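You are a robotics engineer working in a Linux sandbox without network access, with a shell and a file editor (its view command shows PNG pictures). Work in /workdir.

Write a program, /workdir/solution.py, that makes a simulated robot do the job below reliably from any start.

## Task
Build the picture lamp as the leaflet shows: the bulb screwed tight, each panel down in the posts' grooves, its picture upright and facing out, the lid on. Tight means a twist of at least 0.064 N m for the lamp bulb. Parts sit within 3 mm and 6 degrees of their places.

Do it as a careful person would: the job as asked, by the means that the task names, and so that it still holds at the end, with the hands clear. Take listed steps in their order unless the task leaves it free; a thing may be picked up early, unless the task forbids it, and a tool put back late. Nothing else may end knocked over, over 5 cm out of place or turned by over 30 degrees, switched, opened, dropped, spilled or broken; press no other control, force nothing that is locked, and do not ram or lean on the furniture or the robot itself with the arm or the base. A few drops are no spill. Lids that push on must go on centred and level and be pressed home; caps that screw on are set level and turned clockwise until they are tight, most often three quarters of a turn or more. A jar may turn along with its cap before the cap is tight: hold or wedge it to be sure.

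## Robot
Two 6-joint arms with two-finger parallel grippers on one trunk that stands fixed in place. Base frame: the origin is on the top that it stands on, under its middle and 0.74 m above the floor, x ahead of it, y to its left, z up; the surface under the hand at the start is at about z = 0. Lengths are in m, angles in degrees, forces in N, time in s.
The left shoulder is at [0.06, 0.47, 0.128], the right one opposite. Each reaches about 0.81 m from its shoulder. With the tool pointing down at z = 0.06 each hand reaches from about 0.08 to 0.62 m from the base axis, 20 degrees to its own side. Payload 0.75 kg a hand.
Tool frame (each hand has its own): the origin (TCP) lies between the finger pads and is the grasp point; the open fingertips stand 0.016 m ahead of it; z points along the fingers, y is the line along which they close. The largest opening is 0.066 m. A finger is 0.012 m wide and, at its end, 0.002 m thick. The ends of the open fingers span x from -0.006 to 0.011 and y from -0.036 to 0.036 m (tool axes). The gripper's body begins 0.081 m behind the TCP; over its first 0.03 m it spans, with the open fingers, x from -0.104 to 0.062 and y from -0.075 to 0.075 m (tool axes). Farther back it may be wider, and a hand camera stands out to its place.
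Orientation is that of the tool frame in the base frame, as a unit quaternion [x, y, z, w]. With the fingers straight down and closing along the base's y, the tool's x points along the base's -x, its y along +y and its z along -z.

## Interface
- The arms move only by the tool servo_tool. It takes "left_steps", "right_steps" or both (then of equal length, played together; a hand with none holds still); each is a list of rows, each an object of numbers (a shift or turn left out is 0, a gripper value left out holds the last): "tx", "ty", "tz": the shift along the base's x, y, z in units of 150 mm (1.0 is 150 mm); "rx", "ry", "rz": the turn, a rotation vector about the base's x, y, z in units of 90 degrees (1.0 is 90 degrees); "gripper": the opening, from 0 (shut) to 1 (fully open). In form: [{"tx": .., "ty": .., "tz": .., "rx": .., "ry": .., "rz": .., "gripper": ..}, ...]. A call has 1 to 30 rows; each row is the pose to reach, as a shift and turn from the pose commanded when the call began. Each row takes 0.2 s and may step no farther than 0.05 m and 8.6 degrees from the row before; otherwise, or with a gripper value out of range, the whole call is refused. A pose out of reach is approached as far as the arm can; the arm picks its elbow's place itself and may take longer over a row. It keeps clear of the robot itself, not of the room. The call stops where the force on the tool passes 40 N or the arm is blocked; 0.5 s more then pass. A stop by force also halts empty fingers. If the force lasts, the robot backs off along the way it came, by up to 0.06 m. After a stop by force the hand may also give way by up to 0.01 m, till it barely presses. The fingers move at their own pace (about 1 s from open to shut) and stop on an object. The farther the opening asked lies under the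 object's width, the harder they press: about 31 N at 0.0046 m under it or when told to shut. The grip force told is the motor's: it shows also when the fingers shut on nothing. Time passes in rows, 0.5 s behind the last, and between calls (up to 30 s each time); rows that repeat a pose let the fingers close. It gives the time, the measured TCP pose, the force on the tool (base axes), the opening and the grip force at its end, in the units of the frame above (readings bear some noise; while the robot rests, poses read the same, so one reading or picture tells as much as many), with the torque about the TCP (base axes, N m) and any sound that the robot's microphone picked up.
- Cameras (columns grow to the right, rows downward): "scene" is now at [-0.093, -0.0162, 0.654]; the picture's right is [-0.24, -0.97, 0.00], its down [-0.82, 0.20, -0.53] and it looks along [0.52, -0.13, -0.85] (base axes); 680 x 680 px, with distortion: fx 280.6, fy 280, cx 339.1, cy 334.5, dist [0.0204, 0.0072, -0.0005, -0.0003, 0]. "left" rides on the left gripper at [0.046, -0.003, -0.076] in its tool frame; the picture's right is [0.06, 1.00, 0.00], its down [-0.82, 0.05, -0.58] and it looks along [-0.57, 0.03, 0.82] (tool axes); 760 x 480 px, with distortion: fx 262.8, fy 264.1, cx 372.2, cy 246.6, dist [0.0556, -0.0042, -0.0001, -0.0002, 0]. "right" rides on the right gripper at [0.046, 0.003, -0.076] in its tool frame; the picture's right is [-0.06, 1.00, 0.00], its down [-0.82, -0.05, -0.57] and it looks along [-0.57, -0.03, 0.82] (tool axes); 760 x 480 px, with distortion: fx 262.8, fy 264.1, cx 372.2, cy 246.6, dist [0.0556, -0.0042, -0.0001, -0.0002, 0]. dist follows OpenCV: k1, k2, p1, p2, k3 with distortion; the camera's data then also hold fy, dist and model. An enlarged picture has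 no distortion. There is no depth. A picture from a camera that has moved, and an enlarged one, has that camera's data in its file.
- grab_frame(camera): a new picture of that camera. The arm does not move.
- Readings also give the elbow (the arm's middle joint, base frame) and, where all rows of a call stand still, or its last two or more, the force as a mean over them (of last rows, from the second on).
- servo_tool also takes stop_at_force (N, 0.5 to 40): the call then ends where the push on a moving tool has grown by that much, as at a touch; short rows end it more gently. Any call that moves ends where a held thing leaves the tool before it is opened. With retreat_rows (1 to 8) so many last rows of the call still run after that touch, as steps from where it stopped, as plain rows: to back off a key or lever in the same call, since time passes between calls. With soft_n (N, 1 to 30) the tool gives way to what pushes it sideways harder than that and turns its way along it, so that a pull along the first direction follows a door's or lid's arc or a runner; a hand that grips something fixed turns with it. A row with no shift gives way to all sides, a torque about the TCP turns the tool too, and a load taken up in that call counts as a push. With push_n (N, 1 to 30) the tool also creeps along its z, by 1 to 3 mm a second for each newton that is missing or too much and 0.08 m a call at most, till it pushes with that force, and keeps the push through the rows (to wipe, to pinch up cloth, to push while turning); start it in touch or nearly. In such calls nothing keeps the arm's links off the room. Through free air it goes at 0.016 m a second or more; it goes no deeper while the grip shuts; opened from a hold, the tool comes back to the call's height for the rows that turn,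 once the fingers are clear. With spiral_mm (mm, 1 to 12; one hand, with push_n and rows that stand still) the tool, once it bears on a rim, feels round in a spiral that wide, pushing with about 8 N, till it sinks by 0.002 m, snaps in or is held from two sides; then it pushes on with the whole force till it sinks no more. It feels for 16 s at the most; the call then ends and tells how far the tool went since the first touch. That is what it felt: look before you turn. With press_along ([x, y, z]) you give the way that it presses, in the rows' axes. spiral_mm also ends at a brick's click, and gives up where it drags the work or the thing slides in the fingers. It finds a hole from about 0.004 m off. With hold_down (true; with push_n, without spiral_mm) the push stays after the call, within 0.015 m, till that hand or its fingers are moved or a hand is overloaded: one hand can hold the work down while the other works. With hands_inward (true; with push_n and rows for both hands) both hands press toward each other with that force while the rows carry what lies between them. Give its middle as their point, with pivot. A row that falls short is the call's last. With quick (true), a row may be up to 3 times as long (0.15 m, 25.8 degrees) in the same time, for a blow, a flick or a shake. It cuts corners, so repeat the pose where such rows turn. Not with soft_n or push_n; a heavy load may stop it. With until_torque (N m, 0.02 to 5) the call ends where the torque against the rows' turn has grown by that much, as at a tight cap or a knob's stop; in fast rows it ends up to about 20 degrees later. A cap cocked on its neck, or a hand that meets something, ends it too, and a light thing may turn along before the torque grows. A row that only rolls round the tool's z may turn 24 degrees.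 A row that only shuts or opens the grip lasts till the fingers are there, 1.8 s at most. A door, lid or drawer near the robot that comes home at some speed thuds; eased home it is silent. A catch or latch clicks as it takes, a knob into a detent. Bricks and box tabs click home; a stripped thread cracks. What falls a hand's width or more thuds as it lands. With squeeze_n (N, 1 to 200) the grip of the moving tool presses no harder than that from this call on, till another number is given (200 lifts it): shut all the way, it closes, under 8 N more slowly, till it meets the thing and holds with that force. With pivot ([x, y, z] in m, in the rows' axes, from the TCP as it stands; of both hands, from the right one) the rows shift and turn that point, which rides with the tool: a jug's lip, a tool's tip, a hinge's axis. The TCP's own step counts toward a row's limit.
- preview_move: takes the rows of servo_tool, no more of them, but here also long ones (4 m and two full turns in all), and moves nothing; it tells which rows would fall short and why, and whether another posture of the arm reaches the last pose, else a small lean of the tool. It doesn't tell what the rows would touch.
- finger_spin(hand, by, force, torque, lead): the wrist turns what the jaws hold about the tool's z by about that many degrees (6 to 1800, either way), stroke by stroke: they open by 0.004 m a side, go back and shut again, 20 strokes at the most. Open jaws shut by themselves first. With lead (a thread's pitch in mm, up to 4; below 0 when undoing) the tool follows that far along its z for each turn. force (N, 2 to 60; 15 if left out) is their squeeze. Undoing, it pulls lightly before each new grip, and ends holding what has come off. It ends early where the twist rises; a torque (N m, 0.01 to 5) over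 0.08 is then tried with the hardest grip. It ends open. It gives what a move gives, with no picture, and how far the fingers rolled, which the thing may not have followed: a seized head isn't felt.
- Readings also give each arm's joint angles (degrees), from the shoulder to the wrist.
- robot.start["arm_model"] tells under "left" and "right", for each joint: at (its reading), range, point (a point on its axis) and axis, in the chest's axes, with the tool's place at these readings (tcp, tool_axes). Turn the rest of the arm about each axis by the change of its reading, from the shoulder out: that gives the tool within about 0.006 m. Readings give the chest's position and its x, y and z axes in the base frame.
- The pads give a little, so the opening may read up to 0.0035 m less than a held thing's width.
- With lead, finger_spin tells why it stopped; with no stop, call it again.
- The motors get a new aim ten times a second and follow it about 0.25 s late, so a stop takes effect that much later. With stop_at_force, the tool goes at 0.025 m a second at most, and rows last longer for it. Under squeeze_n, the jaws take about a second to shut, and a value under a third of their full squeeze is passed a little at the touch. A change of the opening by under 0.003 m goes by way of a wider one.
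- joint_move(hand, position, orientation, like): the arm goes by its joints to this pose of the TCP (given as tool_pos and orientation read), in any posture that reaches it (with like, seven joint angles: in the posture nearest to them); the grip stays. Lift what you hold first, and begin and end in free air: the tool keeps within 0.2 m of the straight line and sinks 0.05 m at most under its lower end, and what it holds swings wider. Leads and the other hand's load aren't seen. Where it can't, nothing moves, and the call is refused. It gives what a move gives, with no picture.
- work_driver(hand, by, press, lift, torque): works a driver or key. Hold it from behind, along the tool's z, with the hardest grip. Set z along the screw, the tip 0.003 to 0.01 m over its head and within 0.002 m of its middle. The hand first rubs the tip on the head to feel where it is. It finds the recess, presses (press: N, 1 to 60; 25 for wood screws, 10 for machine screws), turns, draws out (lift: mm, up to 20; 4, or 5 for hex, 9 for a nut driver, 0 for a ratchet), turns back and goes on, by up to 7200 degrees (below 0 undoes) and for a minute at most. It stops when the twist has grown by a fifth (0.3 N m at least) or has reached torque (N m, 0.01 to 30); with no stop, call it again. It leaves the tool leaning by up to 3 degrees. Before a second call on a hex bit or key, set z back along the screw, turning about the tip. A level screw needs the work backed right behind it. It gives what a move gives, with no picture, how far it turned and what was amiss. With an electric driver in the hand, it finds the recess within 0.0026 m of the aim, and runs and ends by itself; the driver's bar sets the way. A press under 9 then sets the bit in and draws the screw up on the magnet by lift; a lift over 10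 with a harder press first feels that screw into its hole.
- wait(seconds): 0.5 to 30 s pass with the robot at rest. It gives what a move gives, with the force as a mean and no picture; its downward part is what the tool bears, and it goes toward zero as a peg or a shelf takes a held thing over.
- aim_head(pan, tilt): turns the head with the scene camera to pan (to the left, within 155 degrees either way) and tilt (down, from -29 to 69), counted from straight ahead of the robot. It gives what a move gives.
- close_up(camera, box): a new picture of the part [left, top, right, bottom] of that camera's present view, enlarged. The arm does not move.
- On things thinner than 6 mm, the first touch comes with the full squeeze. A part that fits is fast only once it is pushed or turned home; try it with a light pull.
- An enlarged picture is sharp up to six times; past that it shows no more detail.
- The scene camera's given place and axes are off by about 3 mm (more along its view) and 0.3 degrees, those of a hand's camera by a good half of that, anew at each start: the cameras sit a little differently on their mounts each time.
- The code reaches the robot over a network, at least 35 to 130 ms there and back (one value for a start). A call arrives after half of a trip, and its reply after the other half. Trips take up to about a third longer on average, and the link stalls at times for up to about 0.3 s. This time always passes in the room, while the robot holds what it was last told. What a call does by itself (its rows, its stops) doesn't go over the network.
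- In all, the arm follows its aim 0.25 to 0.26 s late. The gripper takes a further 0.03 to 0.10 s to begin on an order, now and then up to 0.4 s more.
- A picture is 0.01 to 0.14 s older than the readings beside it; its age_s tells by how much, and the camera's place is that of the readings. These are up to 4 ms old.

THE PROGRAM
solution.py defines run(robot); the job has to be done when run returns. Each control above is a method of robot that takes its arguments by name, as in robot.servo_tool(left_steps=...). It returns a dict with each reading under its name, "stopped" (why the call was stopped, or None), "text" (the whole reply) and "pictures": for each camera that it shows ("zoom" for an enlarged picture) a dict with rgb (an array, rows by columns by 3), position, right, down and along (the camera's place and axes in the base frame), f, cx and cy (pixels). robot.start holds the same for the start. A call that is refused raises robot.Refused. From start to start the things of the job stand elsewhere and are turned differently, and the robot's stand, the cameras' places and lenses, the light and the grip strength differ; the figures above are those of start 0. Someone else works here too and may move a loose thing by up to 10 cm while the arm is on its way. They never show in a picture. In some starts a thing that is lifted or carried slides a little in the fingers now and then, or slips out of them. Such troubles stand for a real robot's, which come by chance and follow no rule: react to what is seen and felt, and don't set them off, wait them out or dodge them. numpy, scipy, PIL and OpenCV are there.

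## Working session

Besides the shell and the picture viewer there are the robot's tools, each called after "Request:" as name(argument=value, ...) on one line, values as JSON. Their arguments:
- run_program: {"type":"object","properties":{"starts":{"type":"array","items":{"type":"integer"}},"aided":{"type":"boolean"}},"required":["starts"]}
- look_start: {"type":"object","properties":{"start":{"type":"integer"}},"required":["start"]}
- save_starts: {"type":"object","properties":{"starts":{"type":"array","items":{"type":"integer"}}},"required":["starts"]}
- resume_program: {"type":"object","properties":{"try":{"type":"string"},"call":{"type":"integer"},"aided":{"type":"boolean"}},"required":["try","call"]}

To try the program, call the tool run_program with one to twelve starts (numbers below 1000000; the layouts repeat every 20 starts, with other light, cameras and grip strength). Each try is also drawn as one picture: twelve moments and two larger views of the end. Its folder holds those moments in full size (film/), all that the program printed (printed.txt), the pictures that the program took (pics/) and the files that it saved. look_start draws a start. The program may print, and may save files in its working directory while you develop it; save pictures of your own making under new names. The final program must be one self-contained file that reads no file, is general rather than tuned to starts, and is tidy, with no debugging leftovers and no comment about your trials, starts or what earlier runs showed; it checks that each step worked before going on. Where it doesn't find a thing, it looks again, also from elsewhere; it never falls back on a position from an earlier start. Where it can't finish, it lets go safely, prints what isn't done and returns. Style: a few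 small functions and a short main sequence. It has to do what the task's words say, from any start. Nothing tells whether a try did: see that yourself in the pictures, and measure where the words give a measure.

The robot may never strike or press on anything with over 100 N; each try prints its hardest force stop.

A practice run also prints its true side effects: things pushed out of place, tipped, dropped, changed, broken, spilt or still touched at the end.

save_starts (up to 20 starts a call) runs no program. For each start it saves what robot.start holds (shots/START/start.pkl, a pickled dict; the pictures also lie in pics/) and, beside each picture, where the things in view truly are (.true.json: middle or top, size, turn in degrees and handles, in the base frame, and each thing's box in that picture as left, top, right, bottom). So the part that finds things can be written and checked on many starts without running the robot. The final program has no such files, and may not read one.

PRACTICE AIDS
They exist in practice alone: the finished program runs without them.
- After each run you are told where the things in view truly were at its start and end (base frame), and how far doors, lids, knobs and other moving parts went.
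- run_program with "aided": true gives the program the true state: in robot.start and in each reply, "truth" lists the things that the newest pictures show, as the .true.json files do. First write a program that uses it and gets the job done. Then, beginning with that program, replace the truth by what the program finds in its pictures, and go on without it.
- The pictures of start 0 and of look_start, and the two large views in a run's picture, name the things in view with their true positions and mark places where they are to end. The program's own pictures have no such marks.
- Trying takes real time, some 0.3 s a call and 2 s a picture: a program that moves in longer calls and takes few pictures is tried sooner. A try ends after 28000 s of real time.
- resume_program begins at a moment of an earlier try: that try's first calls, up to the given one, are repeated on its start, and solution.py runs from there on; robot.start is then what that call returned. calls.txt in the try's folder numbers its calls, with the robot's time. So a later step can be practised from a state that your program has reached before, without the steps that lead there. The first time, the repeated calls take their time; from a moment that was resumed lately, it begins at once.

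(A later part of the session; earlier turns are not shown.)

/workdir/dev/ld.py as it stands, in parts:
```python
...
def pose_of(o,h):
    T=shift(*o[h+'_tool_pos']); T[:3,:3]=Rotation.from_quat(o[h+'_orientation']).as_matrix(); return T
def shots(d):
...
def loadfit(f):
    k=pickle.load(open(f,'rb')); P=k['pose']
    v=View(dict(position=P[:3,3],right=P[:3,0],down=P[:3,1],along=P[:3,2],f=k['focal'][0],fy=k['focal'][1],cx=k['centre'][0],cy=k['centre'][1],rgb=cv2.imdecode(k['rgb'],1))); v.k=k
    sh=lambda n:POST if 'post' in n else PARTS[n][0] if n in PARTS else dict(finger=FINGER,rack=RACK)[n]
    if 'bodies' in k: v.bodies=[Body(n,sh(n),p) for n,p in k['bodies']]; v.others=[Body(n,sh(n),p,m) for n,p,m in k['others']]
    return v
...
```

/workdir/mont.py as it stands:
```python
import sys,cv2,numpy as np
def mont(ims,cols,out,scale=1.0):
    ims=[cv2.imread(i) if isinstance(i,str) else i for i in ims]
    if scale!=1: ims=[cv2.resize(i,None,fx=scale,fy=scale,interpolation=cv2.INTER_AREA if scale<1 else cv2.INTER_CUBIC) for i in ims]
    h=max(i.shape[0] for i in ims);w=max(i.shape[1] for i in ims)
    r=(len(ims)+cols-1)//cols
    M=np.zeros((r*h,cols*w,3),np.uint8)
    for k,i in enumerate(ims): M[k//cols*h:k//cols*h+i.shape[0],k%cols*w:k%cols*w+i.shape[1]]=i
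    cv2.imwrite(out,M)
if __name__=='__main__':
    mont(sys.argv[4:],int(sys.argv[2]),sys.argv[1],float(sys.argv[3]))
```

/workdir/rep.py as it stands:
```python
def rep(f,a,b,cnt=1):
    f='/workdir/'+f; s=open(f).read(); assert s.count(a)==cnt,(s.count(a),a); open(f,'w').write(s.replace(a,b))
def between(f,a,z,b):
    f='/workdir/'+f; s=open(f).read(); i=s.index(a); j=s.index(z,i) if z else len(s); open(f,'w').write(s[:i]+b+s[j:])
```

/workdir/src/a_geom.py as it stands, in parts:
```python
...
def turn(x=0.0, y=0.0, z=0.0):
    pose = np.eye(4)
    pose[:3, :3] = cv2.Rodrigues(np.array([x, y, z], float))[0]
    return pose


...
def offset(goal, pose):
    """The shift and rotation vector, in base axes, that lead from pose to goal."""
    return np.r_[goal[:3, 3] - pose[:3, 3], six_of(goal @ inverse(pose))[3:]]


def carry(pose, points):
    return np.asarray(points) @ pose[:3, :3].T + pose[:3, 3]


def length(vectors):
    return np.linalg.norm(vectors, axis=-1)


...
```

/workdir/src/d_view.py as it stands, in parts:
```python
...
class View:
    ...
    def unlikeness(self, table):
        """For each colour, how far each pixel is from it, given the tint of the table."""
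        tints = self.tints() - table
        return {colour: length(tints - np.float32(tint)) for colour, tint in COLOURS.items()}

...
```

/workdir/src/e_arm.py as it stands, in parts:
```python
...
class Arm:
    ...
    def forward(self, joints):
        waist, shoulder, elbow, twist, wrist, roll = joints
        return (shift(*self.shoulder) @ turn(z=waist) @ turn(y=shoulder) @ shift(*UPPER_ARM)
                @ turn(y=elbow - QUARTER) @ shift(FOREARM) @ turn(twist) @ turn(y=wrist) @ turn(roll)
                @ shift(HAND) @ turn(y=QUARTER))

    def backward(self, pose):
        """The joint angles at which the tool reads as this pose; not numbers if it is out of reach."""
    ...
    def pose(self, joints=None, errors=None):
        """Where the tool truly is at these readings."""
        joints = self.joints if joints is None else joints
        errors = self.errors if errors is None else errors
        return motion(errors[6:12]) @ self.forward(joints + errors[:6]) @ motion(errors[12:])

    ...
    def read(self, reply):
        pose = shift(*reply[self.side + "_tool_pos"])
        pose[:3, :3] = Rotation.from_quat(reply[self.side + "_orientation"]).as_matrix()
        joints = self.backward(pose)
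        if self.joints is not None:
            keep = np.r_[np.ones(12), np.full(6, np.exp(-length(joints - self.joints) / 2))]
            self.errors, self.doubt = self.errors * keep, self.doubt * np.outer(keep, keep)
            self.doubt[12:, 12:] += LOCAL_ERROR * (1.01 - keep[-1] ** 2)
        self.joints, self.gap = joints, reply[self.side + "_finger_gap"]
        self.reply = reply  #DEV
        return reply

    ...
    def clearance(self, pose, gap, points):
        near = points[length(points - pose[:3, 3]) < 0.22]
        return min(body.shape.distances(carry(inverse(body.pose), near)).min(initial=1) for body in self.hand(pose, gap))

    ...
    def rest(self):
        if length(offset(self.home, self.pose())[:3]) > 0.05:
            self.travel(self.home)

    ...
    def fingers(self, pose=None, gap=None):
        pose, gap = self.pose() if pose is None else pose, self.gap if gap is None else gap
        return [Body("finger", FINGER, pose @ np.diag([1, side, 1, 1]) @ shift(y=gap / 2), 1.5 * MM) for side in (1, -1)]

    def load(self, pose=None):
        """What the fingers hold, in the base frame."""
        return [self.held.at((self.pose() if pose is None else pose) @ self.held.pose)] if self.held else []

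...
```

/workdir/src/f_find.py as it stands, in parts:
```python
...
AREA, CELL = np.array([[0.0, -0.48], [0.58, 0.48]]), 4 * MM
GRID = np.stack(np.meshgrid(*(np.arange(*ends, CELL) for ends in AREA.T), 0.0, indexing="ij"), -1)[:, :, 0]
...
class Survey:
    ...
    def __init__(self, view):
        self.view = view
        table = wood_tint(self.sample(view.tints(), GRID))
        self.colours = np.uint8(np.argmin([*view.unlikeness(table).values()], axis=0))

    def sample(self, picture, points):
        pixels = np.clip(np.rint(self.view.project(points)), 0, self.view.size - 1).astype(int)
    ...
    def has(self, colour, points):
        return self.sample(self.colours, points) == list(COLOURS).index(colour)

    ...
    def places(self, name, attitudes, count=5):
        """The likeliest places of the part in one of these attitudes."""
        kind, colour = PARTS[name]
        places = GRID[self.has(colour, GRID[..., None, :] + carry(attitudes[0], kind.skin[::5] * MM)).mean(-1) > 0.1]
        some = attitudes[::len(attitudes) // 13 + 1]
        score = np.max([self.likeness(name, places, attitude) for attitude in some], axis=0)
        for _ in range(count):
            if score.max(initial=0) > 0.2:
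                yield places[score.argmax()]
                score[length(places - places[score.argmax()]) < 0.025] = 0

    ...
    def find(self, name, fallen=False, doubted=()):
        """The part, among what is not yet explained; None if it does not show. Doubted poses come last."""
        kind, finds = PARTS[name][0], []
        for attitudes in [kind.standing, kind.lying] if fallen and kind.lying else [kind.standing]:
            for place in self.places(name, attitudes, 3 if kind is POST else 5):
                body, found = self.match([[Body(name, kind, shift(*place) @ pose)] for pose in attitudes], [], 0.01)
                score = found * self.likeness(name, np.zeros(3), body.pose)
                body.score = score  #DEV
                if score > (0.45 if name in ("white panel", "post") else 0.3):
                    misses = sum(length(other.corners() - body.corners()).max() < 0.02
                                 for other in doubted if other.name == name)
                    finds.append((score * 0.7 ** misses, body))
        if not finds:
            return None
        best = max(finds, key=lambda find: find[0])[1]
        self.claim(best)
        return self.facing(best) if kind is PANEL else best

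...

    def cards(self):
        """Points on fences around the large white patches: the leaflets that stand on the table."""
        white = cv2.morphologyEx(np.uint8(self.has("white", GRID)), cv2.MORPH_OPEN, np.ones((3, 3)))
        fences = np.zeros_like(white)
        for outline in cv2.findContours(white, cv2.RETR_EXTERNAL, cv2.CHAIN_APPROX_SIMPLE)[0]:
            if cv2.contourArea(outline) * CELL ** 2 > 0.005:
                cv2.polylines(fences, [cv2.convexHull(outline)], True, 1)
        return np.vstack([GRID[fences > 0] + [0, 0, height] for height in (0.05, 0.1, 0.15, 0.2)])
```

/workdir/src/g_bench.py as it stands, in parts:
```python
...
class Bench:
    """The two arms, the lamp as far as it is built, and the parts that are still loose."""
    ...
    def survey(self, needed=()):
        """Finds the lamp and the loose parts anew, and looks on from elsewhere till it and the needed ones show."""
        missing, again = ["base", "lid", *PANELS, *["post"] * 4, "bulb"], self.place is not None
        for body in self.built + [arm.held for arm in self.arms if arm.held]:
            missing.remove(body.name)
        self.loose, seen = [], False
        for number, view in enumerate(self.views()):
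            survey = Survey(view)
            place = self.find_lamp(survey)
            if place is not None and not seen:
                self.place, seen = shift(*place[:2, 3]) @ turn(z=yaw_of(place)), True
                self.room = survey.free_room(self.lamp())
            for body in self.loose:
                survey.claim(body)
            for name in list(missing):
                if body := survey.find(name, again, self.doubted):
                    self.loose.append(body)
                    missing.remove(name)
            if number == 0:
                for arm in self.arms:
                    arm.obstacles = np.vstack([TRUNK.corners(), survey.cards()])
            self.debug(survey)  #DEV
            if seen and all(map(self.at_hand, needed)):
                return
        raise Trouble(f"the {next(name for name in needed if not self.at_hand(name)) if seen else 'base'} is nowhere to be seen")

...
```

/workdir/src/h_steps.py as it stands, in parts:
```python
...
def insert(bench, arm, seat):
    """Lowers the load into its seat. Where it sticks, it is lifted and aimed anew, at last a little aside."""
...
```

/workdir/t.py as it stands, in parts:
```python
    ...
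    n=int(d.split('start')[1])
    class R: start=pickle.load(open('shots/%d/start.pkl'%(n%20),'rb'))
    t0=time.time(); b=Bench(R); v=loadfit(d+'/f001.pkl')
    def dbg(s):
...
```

View /workdir/v/m.jpg

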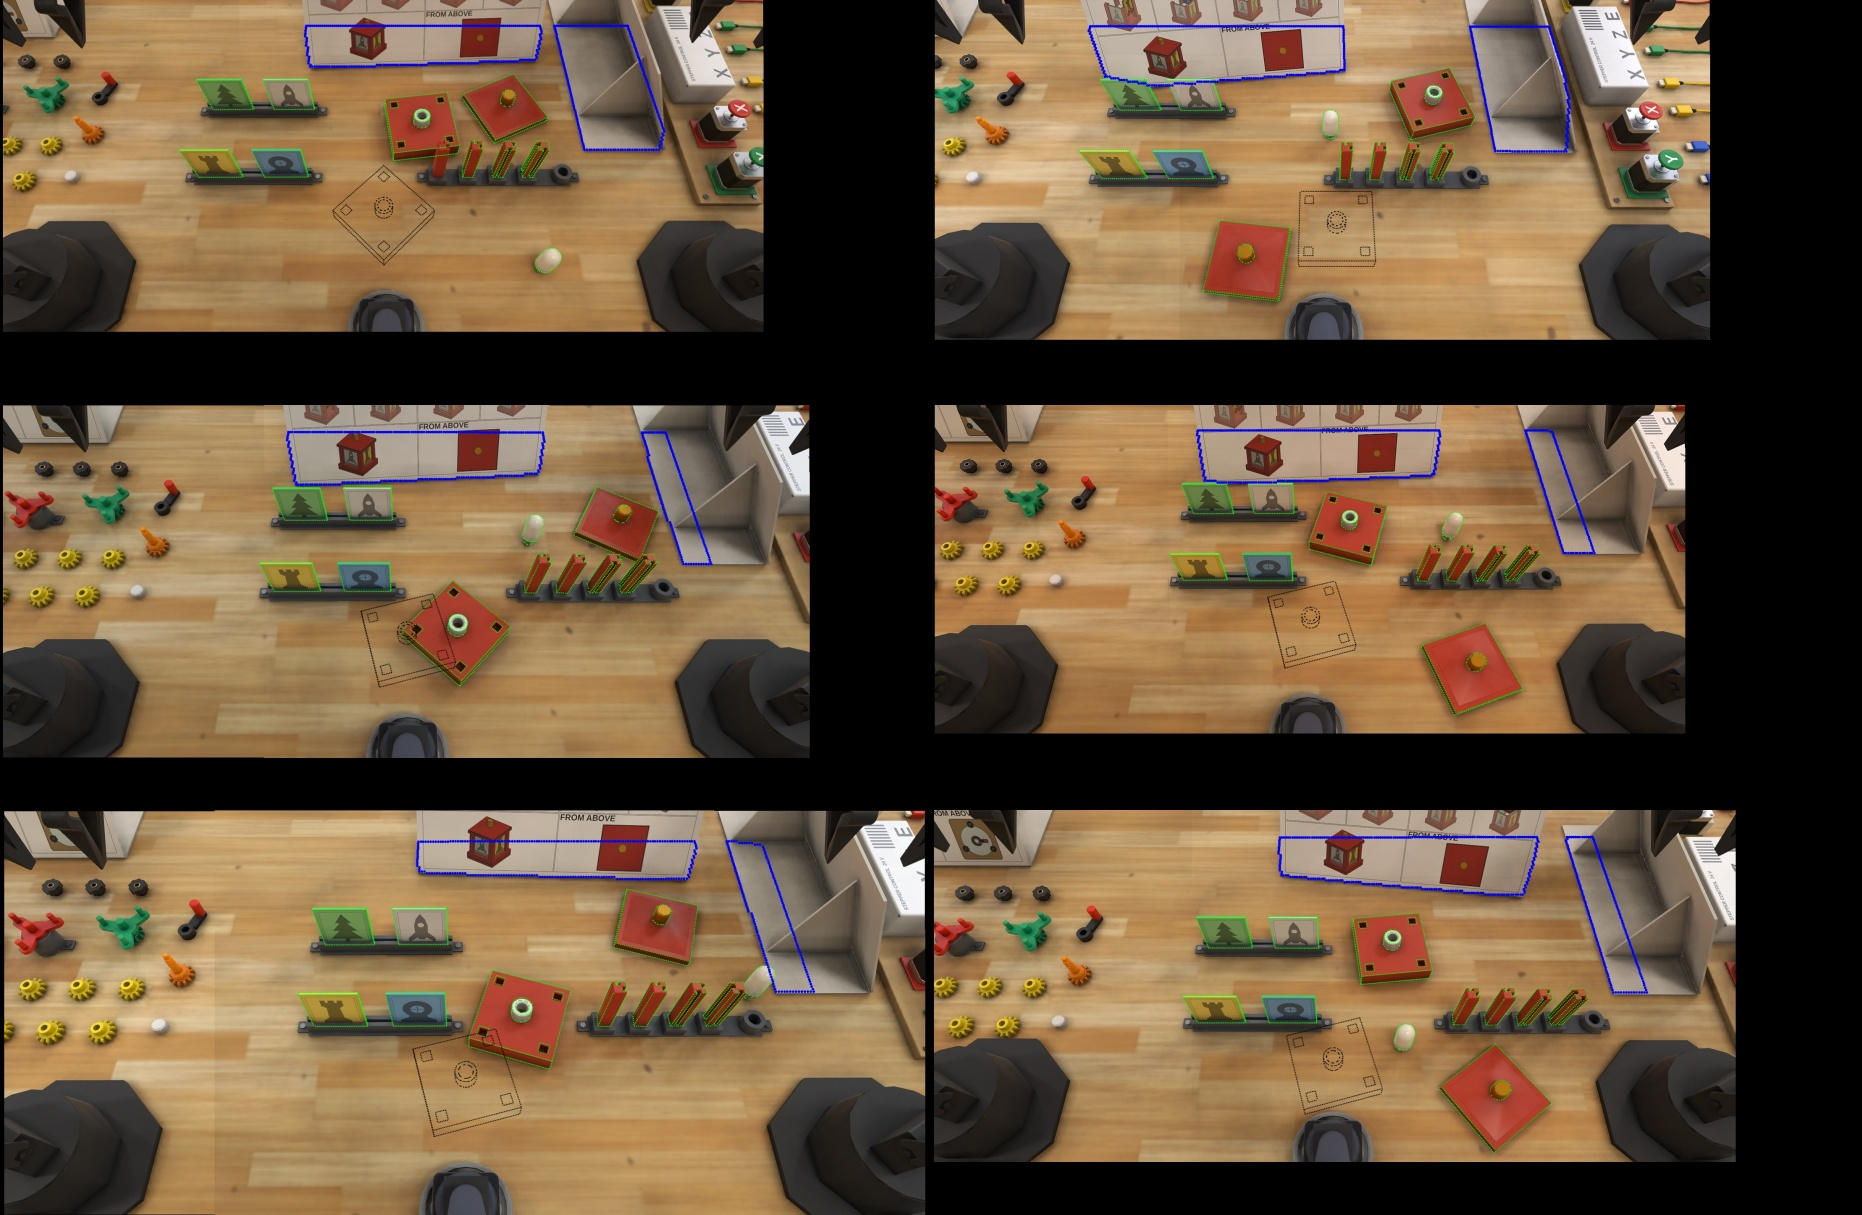

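```bash
cd /workdir && python - <<'E'
from rep import *
f='src/f_find.py'
rep(f,'''        self.colours = np.uint8(np.argmin([*view.unlikeness(table).values()], axis=0))
''','''        self.colours = np.uint8(np.argmin([*view.unlikeness(table).values()], axis=0))
        self.cards = self.find_cards()
''')
between(f,'    def cards(self):',None,'''    def find_cards(self):
        """Which cells lie in large white patches: those of the leaflets that stand on the table."""
        white = cv2.morphologyEx(np.uint8(self.has("white", GRID)), cv2.MORPH_OPEN, np.ones((3, 3)))
        cards = np.zeros_like(white)
        for outline in cv2.findContours(white, cv2.RETR_EXTERNAL, cv2.CHAIN_APPROX_SIMPLE)[0]:
            if cv2.contourArea(outline) * CELL ** 2 > 0.005:
                cv2.fillConvexPoly(cards, cv2.convexHull(outline), 1)
        return cards

    def fences(self):
        """Points on upright fences around the leaflets."""
        rim = GRID[self.cards > cv2.erode(self.cards, np.ones((3, 3)), borderValue=0)]
        return np.vstack([rim + [0, 0, height] for height in (0.05, 0.1, 0.15, 0.2)])
''')
rep(f,'''        places = GRID[self.has(colour, GRID[..., None, :] + carry(attitudes[0], kind.skin[::5] * MM)).mean(-1) > 0.1]
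''','''        places = GRID[cv2.erode(self.cards, np.ones((7, 7))) == 0]
        places = places[self.has(colour, places[:, None] + carry(attitudes[0], kind.skin[::5] * MM)).mean(-1) > 0.1]
''')
rep(f,'''(0.45 if name in ("white panel", "post") else 0.3)''','''(0.45 if name == "white panel" else 0.33)''')
rep('src/g_bench.py','survey.cards()','survey.fences()')
E
(OMP_NUM_THREADS=1 python t.py 020_start20 021_start2[5-9] > /tmp/a.txt 2>&1 & OMP_NUM_THREADS=1 python t.py 021_start30 022_start3[268] > /tmp/b.txt 2>&1; wait); cat /tmp/a.txt /tmp/b.txt
```

```text
20 10 [160.   0.] 15 base l0.0/0 bu:r0.0/0 po:r0.0/0 po:r0.8/0 po:r0.0/0 po:r0.0/0 wh:r4.3/24 ye:l0.4/0 bl:l0.3/0 gr:l3.1/0 li:r0.4/12 9s 1s
25 10 [156.   0.] 15 base r0.0/0 bu:r10.9/12 po:r0.0/0 po:r1.1/12 po:r0.0/0 po:r0.7/0 wh:l0.2/0 ye:l0.2/0 bl:r1.4/12 gr:l0.4/0 li:r0.6/12 9s 1s
26 10 [156.   0.] 0 base l0.0/0 bu:r0.6/12 po:l0.0/0 po:l0.7/0 po:l0.7/0 po:r0.0/0 wh:l0.2/0 ye:l0.2/0 bl:l1.2/0 gr:l0.4/0 li:l0.0/0 9s 1s
27 10 [160.   0.] 15 base r1.2/12 bu:r0.0/0 po:r0.0/0 po:r0.8/0 po:r0.0/0 po:r0.0/0 wh:l10.9/0 ye:l0.4/0 bl:l0.4/0 gr:l4.8/24 li:r0.0/0 8s 1s
28 10 [196.   4.] 30 base l0.3/12 bu:r0.0/0 po:r0.0/0 po:r0.0/0 po:r0.0/0 po:r0.0/0 wh:l0.2/0 ye:l0.2/0 bl:l0.2/0 gr:l0.6/0 li:r0.1/0 7s 1s
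29 10 [172.   0.] 45 base r0.0/0 bu:r0.0/0 po:r0.0/0 po:r0.2/0 po:r0.0/0 po:r0.0/0 wh:l0.4/0 ye:l0.2/0 bl:l0.2/0 gr:l0.3/0 li:r0.0/0 8s 1s
30 10 [172.   0.] 45 base l0.0/0 bu:r1.0/12 po:r0.0/0 po:r0.2/0 po:r0.0/0 po:r0.0/0 wh:l0.2/0 ye:l0.2/0 bl:l0.2/0 gr:l0.3/0 li:r0.0/0 9s 1s
32 10 [128.   4.] 15 base r0.0/0 bu:r0.0/0 po:r0.0/0 po:r2.2/24 po:r0.0/0 po:r0.3/12 wh:r3.2/24 ye:l0.2/0 bl:l2.0/12 gr:l0.2/0 li:r0.0/0 8s 1s
36 10 [156.   0.] 75 base l0.0/0 bu:r1.3/12 po:r0.0/0 po:r0.0/0 po:r1.0/12 po:r0.0/0 wh:l0.2/0 ye:l0.2/0 bl:l1.2/12 gr:l0.3/0 li:r0.4/12 8s 1s
38 10 [156. -20.] 0 base r0.4/0 bu:l0.0/0 po:l0.0/0 po:r0.6/0 po:r0.2/0 po:r0.0/0 wh:l10.8/0 ye:l1.8/12 bl:l0.2/0 gr:l8.6/0 li:l0.2/0 8s 1s
```

Request:
run_program(starts=[38,21], aided=true)

```text
start 38: the program crashed; ended at 3 s after 2 calls; force stops 0; side effects: none; picture: runs/023_start38/film.png
truly, at the start (base frame, m): lamp base middle [0.382, -0.182, 0.022], turned -74.0 degrees; corner post middle [0.24, -0.032, 0.053], turned 90.0 degrees; corner post middle [0.24, -0.079, 0.053], turned 90.0 degrees; corner post middle [0.24, -0.126, 0.053], turned 0.0 degrees; corner post middle [0.24, -0.173, 0.053], turned -90.0 degrees; white picture panel middle [0.371, 0.21, 0.044], turned -90.0 degrees; yellow picture panel middle [0.241, 0.315, 0.044], turned -90.0 degrees; blue picture panel middle [0.241, 0.21, 0.044], turned -90.0 degrees; green picture panel middle [0.371, 0.315, 0.044], turned -90.0 degrees; lamp lid middle [0.108, 0.109, 0.021], turned 174.0 degrees; lamp bulb middle [0.323, -0.01, 0.033], turned -58.0 degrees; leaflet middle [0.533, 0.181, 0.133], turned -84.0 degrees; wiring chart middle [0.47, -0.346, 0.098], turned 0.0 degrees
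truly, at the end (base frame, m): lamp base middle [0.382, -0.182, 0.022], turned -74.0 degrees; corner post middle [0.24, -0.032, 0.053], turned 90.0 degrees; corner post middle [0.24, -0.079, 0.053], turned 90.0 degrees; corner post middle [0.24, -0.126, 0.053], turned 0.0 degrees; corner post middle [0.24, -0.173, 0.053], turned -90.0 degrees; white picture panel middle [0.371, 0.21, 0.044], turned -90.0 degrees; yellow picture panel middle [0.241, 0.315, 0.044], turned -90.0 degrees; blue picture panel middle [0.241, 0.21, 0.044], turned -90.0 degrees; green picture panel middle [0.371, 0.315, 0.044], turned -90.0 degrees; lamp lid middle [0.108, 0.109, 0.021], turned 174.0 degrees; lamp bulb middle [0.323, -0.01, 0.033], turned -58.0 degrees; leaflet middle [0.533, 0.181, 0.133], turned -84.0 degrees; wiring chart middle [0.47, -0.346, 0.098], turned 0.0 degrees
Traceback (most recent call last):
  File "solution.py", line 3, in run
    def run(robot): main(robot)
                    ~~~~^^^^^^^
  File "/workdir/dev/dbg.py", line 62, in main
    if not persist(bench,STEPS[i][1]): _print('NOT DONE',STEPS[i][0]); break
           ~~~~~~~^^^^^^^^^^^^^^^^^^^
  File "/workdir/src/h_steps.py", line 276, in persist
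    step(bench)
    ~~~~^^^^^^^
  File "/workdir/src/h_steps.py", line 267, in look_over
    bench.survey(["bulb", "post", *PANELS, "lid"] if bench.place is None else [])
    ~~~~~~~~~~~~^^^^^^^^^^^^^^^^^^^^^^^^^^^^^^^^^^^^^^^^^^^^^^^^^^^^^^^^^^^^^^^^^
  File "/workdir/src/g_bench.py", line 66, in survey
    for number, view in enumerate(self.views()):
                        ~~~~~~~~~^^^^^^^^^^^^^^
  File "/workdir/src/g_bench.py", line 33, in views
    arm.rest()
    ~~~~~~~~^^
  File "/workdir/src/e_arm.py", line 193, in rest
    self.travel(self.home)
    ~~~~~~~~~~~^^^^^^^^^^^
  File "/workdir/src/e_arm.py", line 185, in travel
    route = max(self.routes(up[-1], end), key=lambda path: min(enough, clear(path)))
  File "/workdir/src/e_arm.py", line 168, in routes
    for first, last in [(start, end)] + [high] * (min(map(self.room, high)) > 0):
                                        ~~~~~~~^~~~~~~~~~~~~~~~~~~~~~~~~~~~~~~~~
TypeError: can't multiply sequence by non-int of type 'numpy.bool'

start 21: the program crashed; ended at 3 s after 2 calls; force stops 0; side effects: none; picture: runs/023_start21/film.png
truly, at the start (base frame, m): lamp base middle [0.382, -0.02, 0.022], turned -83.0 degrees; corner post middle [0.24, -0.132, 0.053], turned 90.0 degrees; corner post middle [0.24, -0.179, 0.053], turned 90.0 degrees; corner post middle [0.24, -0.226, 0.053], turned 0.0 degrees; corner post middle [0.24, -0.273, 0.053], turned -90.0 degrees; white picture panel middle [0.371, 0.11, 0.044], turned -90.0 degrees; yellow picture panel middle [0.241, 0.215, 0.044], turned -90.0 degrees; blue picture panel middle [0.241, 0.11, 0.044], turned -90.0 degrees; green picture panel middle [0.371, 0.215, 0.044], turned -90.0 degrees; lamp lid middle [0.373, -0.245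, 0.021], turned -14.0 degrees; lamp bulb middle [0.188, -0.221, 0.033], turned 29.0 degrees; wiring chart middle [0.47, -0.446, 0.098], turned 0.0 degrees; leaflet middle [0.642, -0.095, 0.133], turned -77.0 degrees; sun gear middle [0.32, 0.445, 0.028], turned -90.0 degrees; gearbox crank middle [0.41, 0.45, 0.016], turned -20.0 degrees
truly, at the end (base frame, m): lamp base middle [0.382, -0.02, 0.022], turned -83.0 degrees; corner post middle [0.24, -0.132, 0.053], turned 90.0 degrees; corner post middle [0.24, -0.179, 0.053], turned 90.0 degrees; corner post middle [0.24, -0.226, 0.053], turned 0.0 degrees; corner post middle [0.24, -0.273, 0.053], turned -90.0 degrees; white picture panel middle [0.371, 0.11, 0.044], turned -90.0 degrees; yellow picture panel middle [0.241, 0.215, 0.044], turned -90.0 degrees; blue picture panel middle [0.241, 0.11, 0.044], turned -90.0 degrees; green picture panel middle [0.371, 0.215, 0.044], turned -90.0 degrees; lamp lid middle [0.373, -0.245, 0.021], turned -14.0 degrees; lamp bulb middle [0.188, -0.221, 0.033], turned 29.0 degrees; wiring chart middle [0.47, -0.446, 0.098], turned 0.0 degrees; leaflet middle [0.642, -0.095, 0.133], turned -77.0 degrees; sun gear middle [0.32, 0.445, 0.028], turned -90.0 degrees; gearbox crank middle [0.41, 0.45, 0.016], turned -20.0 degrees
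Traceback (most recent call last):
  File "solution.py", line 3, in run
    def run(robot): main(robot)
                    ~~~~^^^^^^^
  File "/workdir/dev/dbg.py", line 62, in main
    if not persist(bench,STEPS[i][1]): _print('NOT DONE',STEPS[i][0]); break
           ~~~~~~~^^^^^^^^^^^^^^^^^^^
  File "/workdir/src/h_steps.py", line 276, in persist
    step(bench)
    ~~~~^^^^^^^
  File "/workdir/src/h_steps.py", line 267, in look_over
    bench.survey(["bulb", "post", *PANELS, "lid"] if bench.place is None else [])
    ~~~~~~~~~~~~^^^^^^^^^^^^^^^^^^^^^^^^^^^^^^^^^^^^^^^^^^^^^^^^^^^^^^^^^^^^^^^^^
  File "/workdir/src/g_bench.py", line 66, in survey
    for number, view in enumerate(self.views()):
                        ~~~~~~~~~^^^^^^^^^^^^^^
  File "/workdir/src/g_bench.py", line 33, in views
    arm.rest()
    ~~~~~~~~^^
  File "/workdir/src/e_arm.py", line 193, in rest
    self.travel(self.home)
    ~~~~~~~~~~~^^^^^^^^^^^
  File "/workdir/src/e_arm.py", line 185, in travel
    route = max(self.routes(up[-1], end), key=lambda path: min(enough, clear(path)))
  File "/workdir/src/e_arm.py", line 168, in routes
    for first, last in [(start, end)] + [high] * (min(map(self.room, high)) > 0):
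                                        ~~~~~~~^~~~~~~~~~~~~~~~~~~~~~~~~~~~~~~~~
TypeError: can't multiply sequence by non-int of type 'numpy.bool'
```

```bash
cd /workdir && python - <<'E'
from rep import *
f='src/f_find.py'
rep(f,'''        self.cards = self.find_cards()
''','')
rep(f,'def find_cards','def cards')
rep(f,'cv2.erode(self.cards, np.ones((7, 7)))','cv2.erode(self.cards(), np.ones((7, 7)))')
rep(f,'''        rim = GRID[self.cards > cv2.erode(self.cards, np.ones((3, 3)), borderValue=0)]''','''        cards = self.cards()
        rim = GRID[cards > cv2.erode(cards, np.ones((3, 3)), borderValue=0)]''')
rep('src/e_arm.py','''[(start, end)] + [high] * (min(map(self.room, high)) > 0):''','''[(start, end), high] if min(map(self.room, high)) > 0 else [(start, end)]:''')
E
OMP_NUM_THREADS=1 python t.py 021_start2[57] 022_start38
```

```text
25 10 [156.   0.] 15 base r0.0/0 bu:r4.4/24 po:r0.0/0 po:r1.1/12 po:r0.0/0 po:r0.0/0 wh:l0.2/0 ye:l0.2/0 bl:r1.4/12 gr:l0.4/0 li:r0.6/12 10s 1s
27 10 [160.   0.] 15 base r0.0/0 bu:r0.0/0 po:r0.0/0 po:r0.8/0 po:r0.0/0 po:r0.0/0 wh:l3.6/0 ye:l0.2/0 bl:r1.3/12 gr:l3.9/0 li:r0.0/0 7s 1s
38 10 [156. -20.] 0 base r0.4/0 bu:l0.0/0 po:l0.0/0 po:r0.6/0 po:r0.2/0 po:r0.0/0 wh:l5.0/0 ye:l1.2/0 bl:l1.8/12 gr:l5.8/0 li:l0.2/0 7s 1s
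```

Request:
run_program(starts=[38], aided=true)

```text
start 38: the program crashed; ended at 13 s after 14 calls; force stops 0; side effects: none; picture: runs/024_start38/film.png
truly, at the start (base frame, m): lamp base middle [0.382, -0.182, 0.022], turned -74.0 degrees; corner post middle [0.24, -0.032, 0.053], turned 90.0 degrees; corner post middle [0.24, -0.079, 0.053], turned 90.0 degrees; corner post middle [0.24, -0.126, 0.053], turned 0.0 degrees; corner post middle [0.24, -0.173, 0.053], turned -90.0 degrees; white picture panel middle [0.371, 0.21, 0.044], turned -90.0 degrees; yellow picture panel middle [0.241, 0.315, 0.044], turned -90.0 degrees; blue picture panel middle [0.241, 0.21, 0.044], turned -90.0 degrees; green picture panel middle [0.371, 0.315, 0.044], turned -90.0 degrees; lamp lid middle [0.108, 0.109, 0.021], turned 174.0 degrees; lamp bulb middle [0.323, -0.01, 0.033], turned -58.0 degrees; leaflet middle [0.533, 0.181, 0.133], turned -84.0 degrees; wiring chart middle [0.47, -0.346, 0.098], turned 0.0 degrees
truly, at the end (base frame, m): lamp base middle [0.382, -0.182, 0.022], turned -74.0 degrees; corner post middle [0.24, -0.032, 0.053], turned 90.0 degrees; corner post middle [0.24, -0.079, 0.053], turned 90.0 degrees; corner post middle [0.24, -0.126, 0.053], turned 0.0 degrees; corner post middle [0.24, -0.173, 0.053], turned -90.0 degrees; white picture panel middle [0.371, 0.21, 0.044], turned -90.0 degrees; yellow picture panel middle [0.241, 0.315, 0.044], turned -90.0 degrees; blue picture panel middle [0.241, 0.21, 0.044], turned -90.0 degrees; green picture panel middle [0.371, 0.315, 0.044], turned -90.0 degrees; lamp lid middle [0.108, 0.109, 0.021], turned 174.0 degrees; lamp bulb middle [0.323, -0.01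, 0.033], turned -58.0 degrees; wiring chart middle [0.47, -0.346, 0.098], turned 0.0 degrees; sun gear middle [0.32, 0.545, 0.028], turned -90.0 degrees; shaft cap middle [0.24, 0.555, 0.006], turned 0.0 degrees; leaflet middle [0.533, 0.181, 0.133], turned -84.0 degrees; gearbox crank middle [0.41, 0.55, 0.016], turned -20.0 degrees
Traceback (most recent call last):
  File "solution.py", line 3, in run
    def run(robot): main(robot)
                    ~~~~^^^^^^^
  File "/workdir/dev/dbg.py", line 62, in main
    if not persist(bench,STEPS[i][1]): _print('NOT DONE',STEPS[i][0]); break
           ~~~~~~~^^^^^^^^^^^^^^^^^^^
  File "/workdir/src/h_steps.py", line 276, in persist
    step(bench)
    ~~~~^^^^^^^
  File "/workdir/src/h_steps.py", line 267, in look_over
    bench.survey(["bulb", "post", *PANELS, "lid"] if bench.place is None else [])
    ~~~~~~~~~~~~^^^^^^^^^^^^^^^^^^^^^^^^^^^^^^^^^^^^^^^^^^^^^^^^^^^^^^^^^^^^^^^^^
  File "/workdir/src/g_bench.py", line 81, in survey
    self.debug(survey)  #DEV
    ~~~~~~~~~~^^^^^^^^
  File "/workdir/dev/dbg.py", line 17, in sdebug
    say('  f%03d survey'%N[0],b.place is not None and b.place[:2,3]*1e3,[x.name[:3]+' %.2f'%x.score+'L'*int(tilt_of(x.pose)>1) for x in b.loose])
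                                                                                            ^^^^^^^
AttributeError: 'Body' object has no attribute 'score'
```

```bash
cd /workdir && python - <<'E'
from rep import *
rep('dev/dbg.py',"%x.score","%getattr(x,'score',-1)")
E
cat > mock.py <<'E'
# offline dry run: ideal arms, every sight finds things where expected
import sys,time; sys.path.insert(0,'dev')
import ld
from ld import *
class Mock:
    class Refused(Exception): pass
    def __init__(s,n):
        s.start=pickle.load(open('shots/%d/start.pkl'%(n%20),'rb')); s.o={k:v for k,v in s.start.items()}; s.cmd={h:pose_of(s.o,h) for h in('left','right')}; s.width=0; s.n=0; s.rows=0; s.clear=(1,)
    def put(s,h):
        a=s.arms[h]; q=a.backward(s.cmd[h]); p=a.forward(q+a.lag(q)[0]-a.lag(q)[1]*a.way)
        s.o[h+'_tool_pos']=p[:3,3]; s.o[h+'_orientation']=Rotation.from_matrix(p[:3,:3]).as_quat(); s.o['stopped']=None; s.n+=1; return s.o
    def joint_move(s,hand,position,orientation):
        s.cmd[hand]=pose_of({'_tool_pos':position,'_orientation':orientation},''); return s.put(hand)
    def servo_tool(s,**k):
        h='left' if 'left_steps' in k else 'right'; p=s.cmd[h]; last=p; a=s.arms[h]
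        for r in k[h+'_steps']:
            x=np.array([r[x] for x in ROW_KEYS])*ROW_UNITS; q=turn(*x[3:])@p; q[:3,3]=p[:3,3]+x[:3]; d=offset(q,last); last=q; s.rows+=1
            assert length(d[:3])<.05 and length(d[3:])<8.6*DEG,d*U
            if 'gripper' in r: s.o[h+'_finger_gap']=r['gripper']*WIDEST or s.width
            s.clear=min(s.clear,(round(a.clearance(q,a.gap,a.obstacles),3),s.step))
        s.cmd[h]=q; return s.put(h)
def sight(a,bodies,others,doubt,colours=()):
    a.lens.pose=a.pose()@a.mount; n=len(a.lens.outline(bodies,[*others,*a.fingers()])[0])
    if n<25: print('   few points',n,bodies[0].name,sys._getframe(1).f_code.co_name,a.robot.step)
    return Fit(np.eye(4),np.zeros(6),np.eye(6)*1e5,1,100)
Arm.sight=sight; Arm.note=Arm.debug=Bench.debug=lambda *a:0
_pick=ld.pick
def pick(b,body,plan): b.robot.width=body.shape.width; _pick(b,body,plan)
ld.pick=pick
_stroke=ld.stroke
ld.stroke=lambda b,a,p:_stroke(b,a,p) or b.screwed>1100*DEG
for d in sorted(sum((glob.glob('runs/'+p+'*') for p in sys.argv[1:]),[])):
    n=int(d.split('start')[1]); r=Mock(n); t0=time.time(); b=Bench(r); r.arms={a.side:a for a in b.arms}; v=loadfit(d+'/f001.pkl')
    def views():
        for a in b.arms: a.rest()
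        yield v
    b.views=views
    for r.step,s in STEPS+[('clear',clear_hands)]: s(b)
    print(n,'calls',r.n,'rows',r.rows,'clear',*r.clear,'%.0fs'%(time.time()-t0),flush=True)
E
(OMP_NUM_THREADS=1 python mock.py 020_start20 021 > /tmp/a.txt 2>&1 & OMP_NUM_THREADS=1 python mock.py 022 > /tmp/b.txt 2>&1; wait); cat /tmp/a.txt /tmp/b.txt
```

```text
20 calls 295 rows 2166 clear 0.003 the white panel 15s
21 calls 288 rows 2096 clear 0.015 the white panel 14s
22 calls 291 rows 2110 clear 0.015 setting the bulb in 15s
24 calls 290 rows 2125 clear 0.015 setting the bulb in 16s
25 calls 294 rows 2198 clear 0.002 setting the bulb in 17s
26 calls 293 rows 2167 clear 0.016 the blue panel 16s
27 calls 293 rows 2146 clear -0.001 the green panel 15s
28 calls 291 rows 2141 clear 0.021 setting the bulb in 15s
29 calls 289 rows 2102 clear 0.015 the white panel 14s
30 calls 290 rows 2104 clear 0.015 setting the bulb in 15s
31 calls 291 rows 2129 clear 0.015 setting the bulb in 14s
32 calls 292 rows 2205 clear 0.01 the white panel 15s
33 calls 290 rows 2113 clear 0.015 setting the bulb in 16s
34 calls 289 rows 2106 clear 0.015 setting out the base 16s
35 calls 295 rows 2164 clear 0.011 the green panel 16s
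36 calls 292 rows 2203 clear 0.016 setting out the base 15s
37 calls 289 rows 2130 clear 0.015 the white panel 16s
38 calls 295 rows 2233 clear -0.016 the green panel 15s
39 calls 294 rows 2196 clear 0.021 post 2 15s
43 calls 292 rows 2118 clear 0.026 post 3 15s
```

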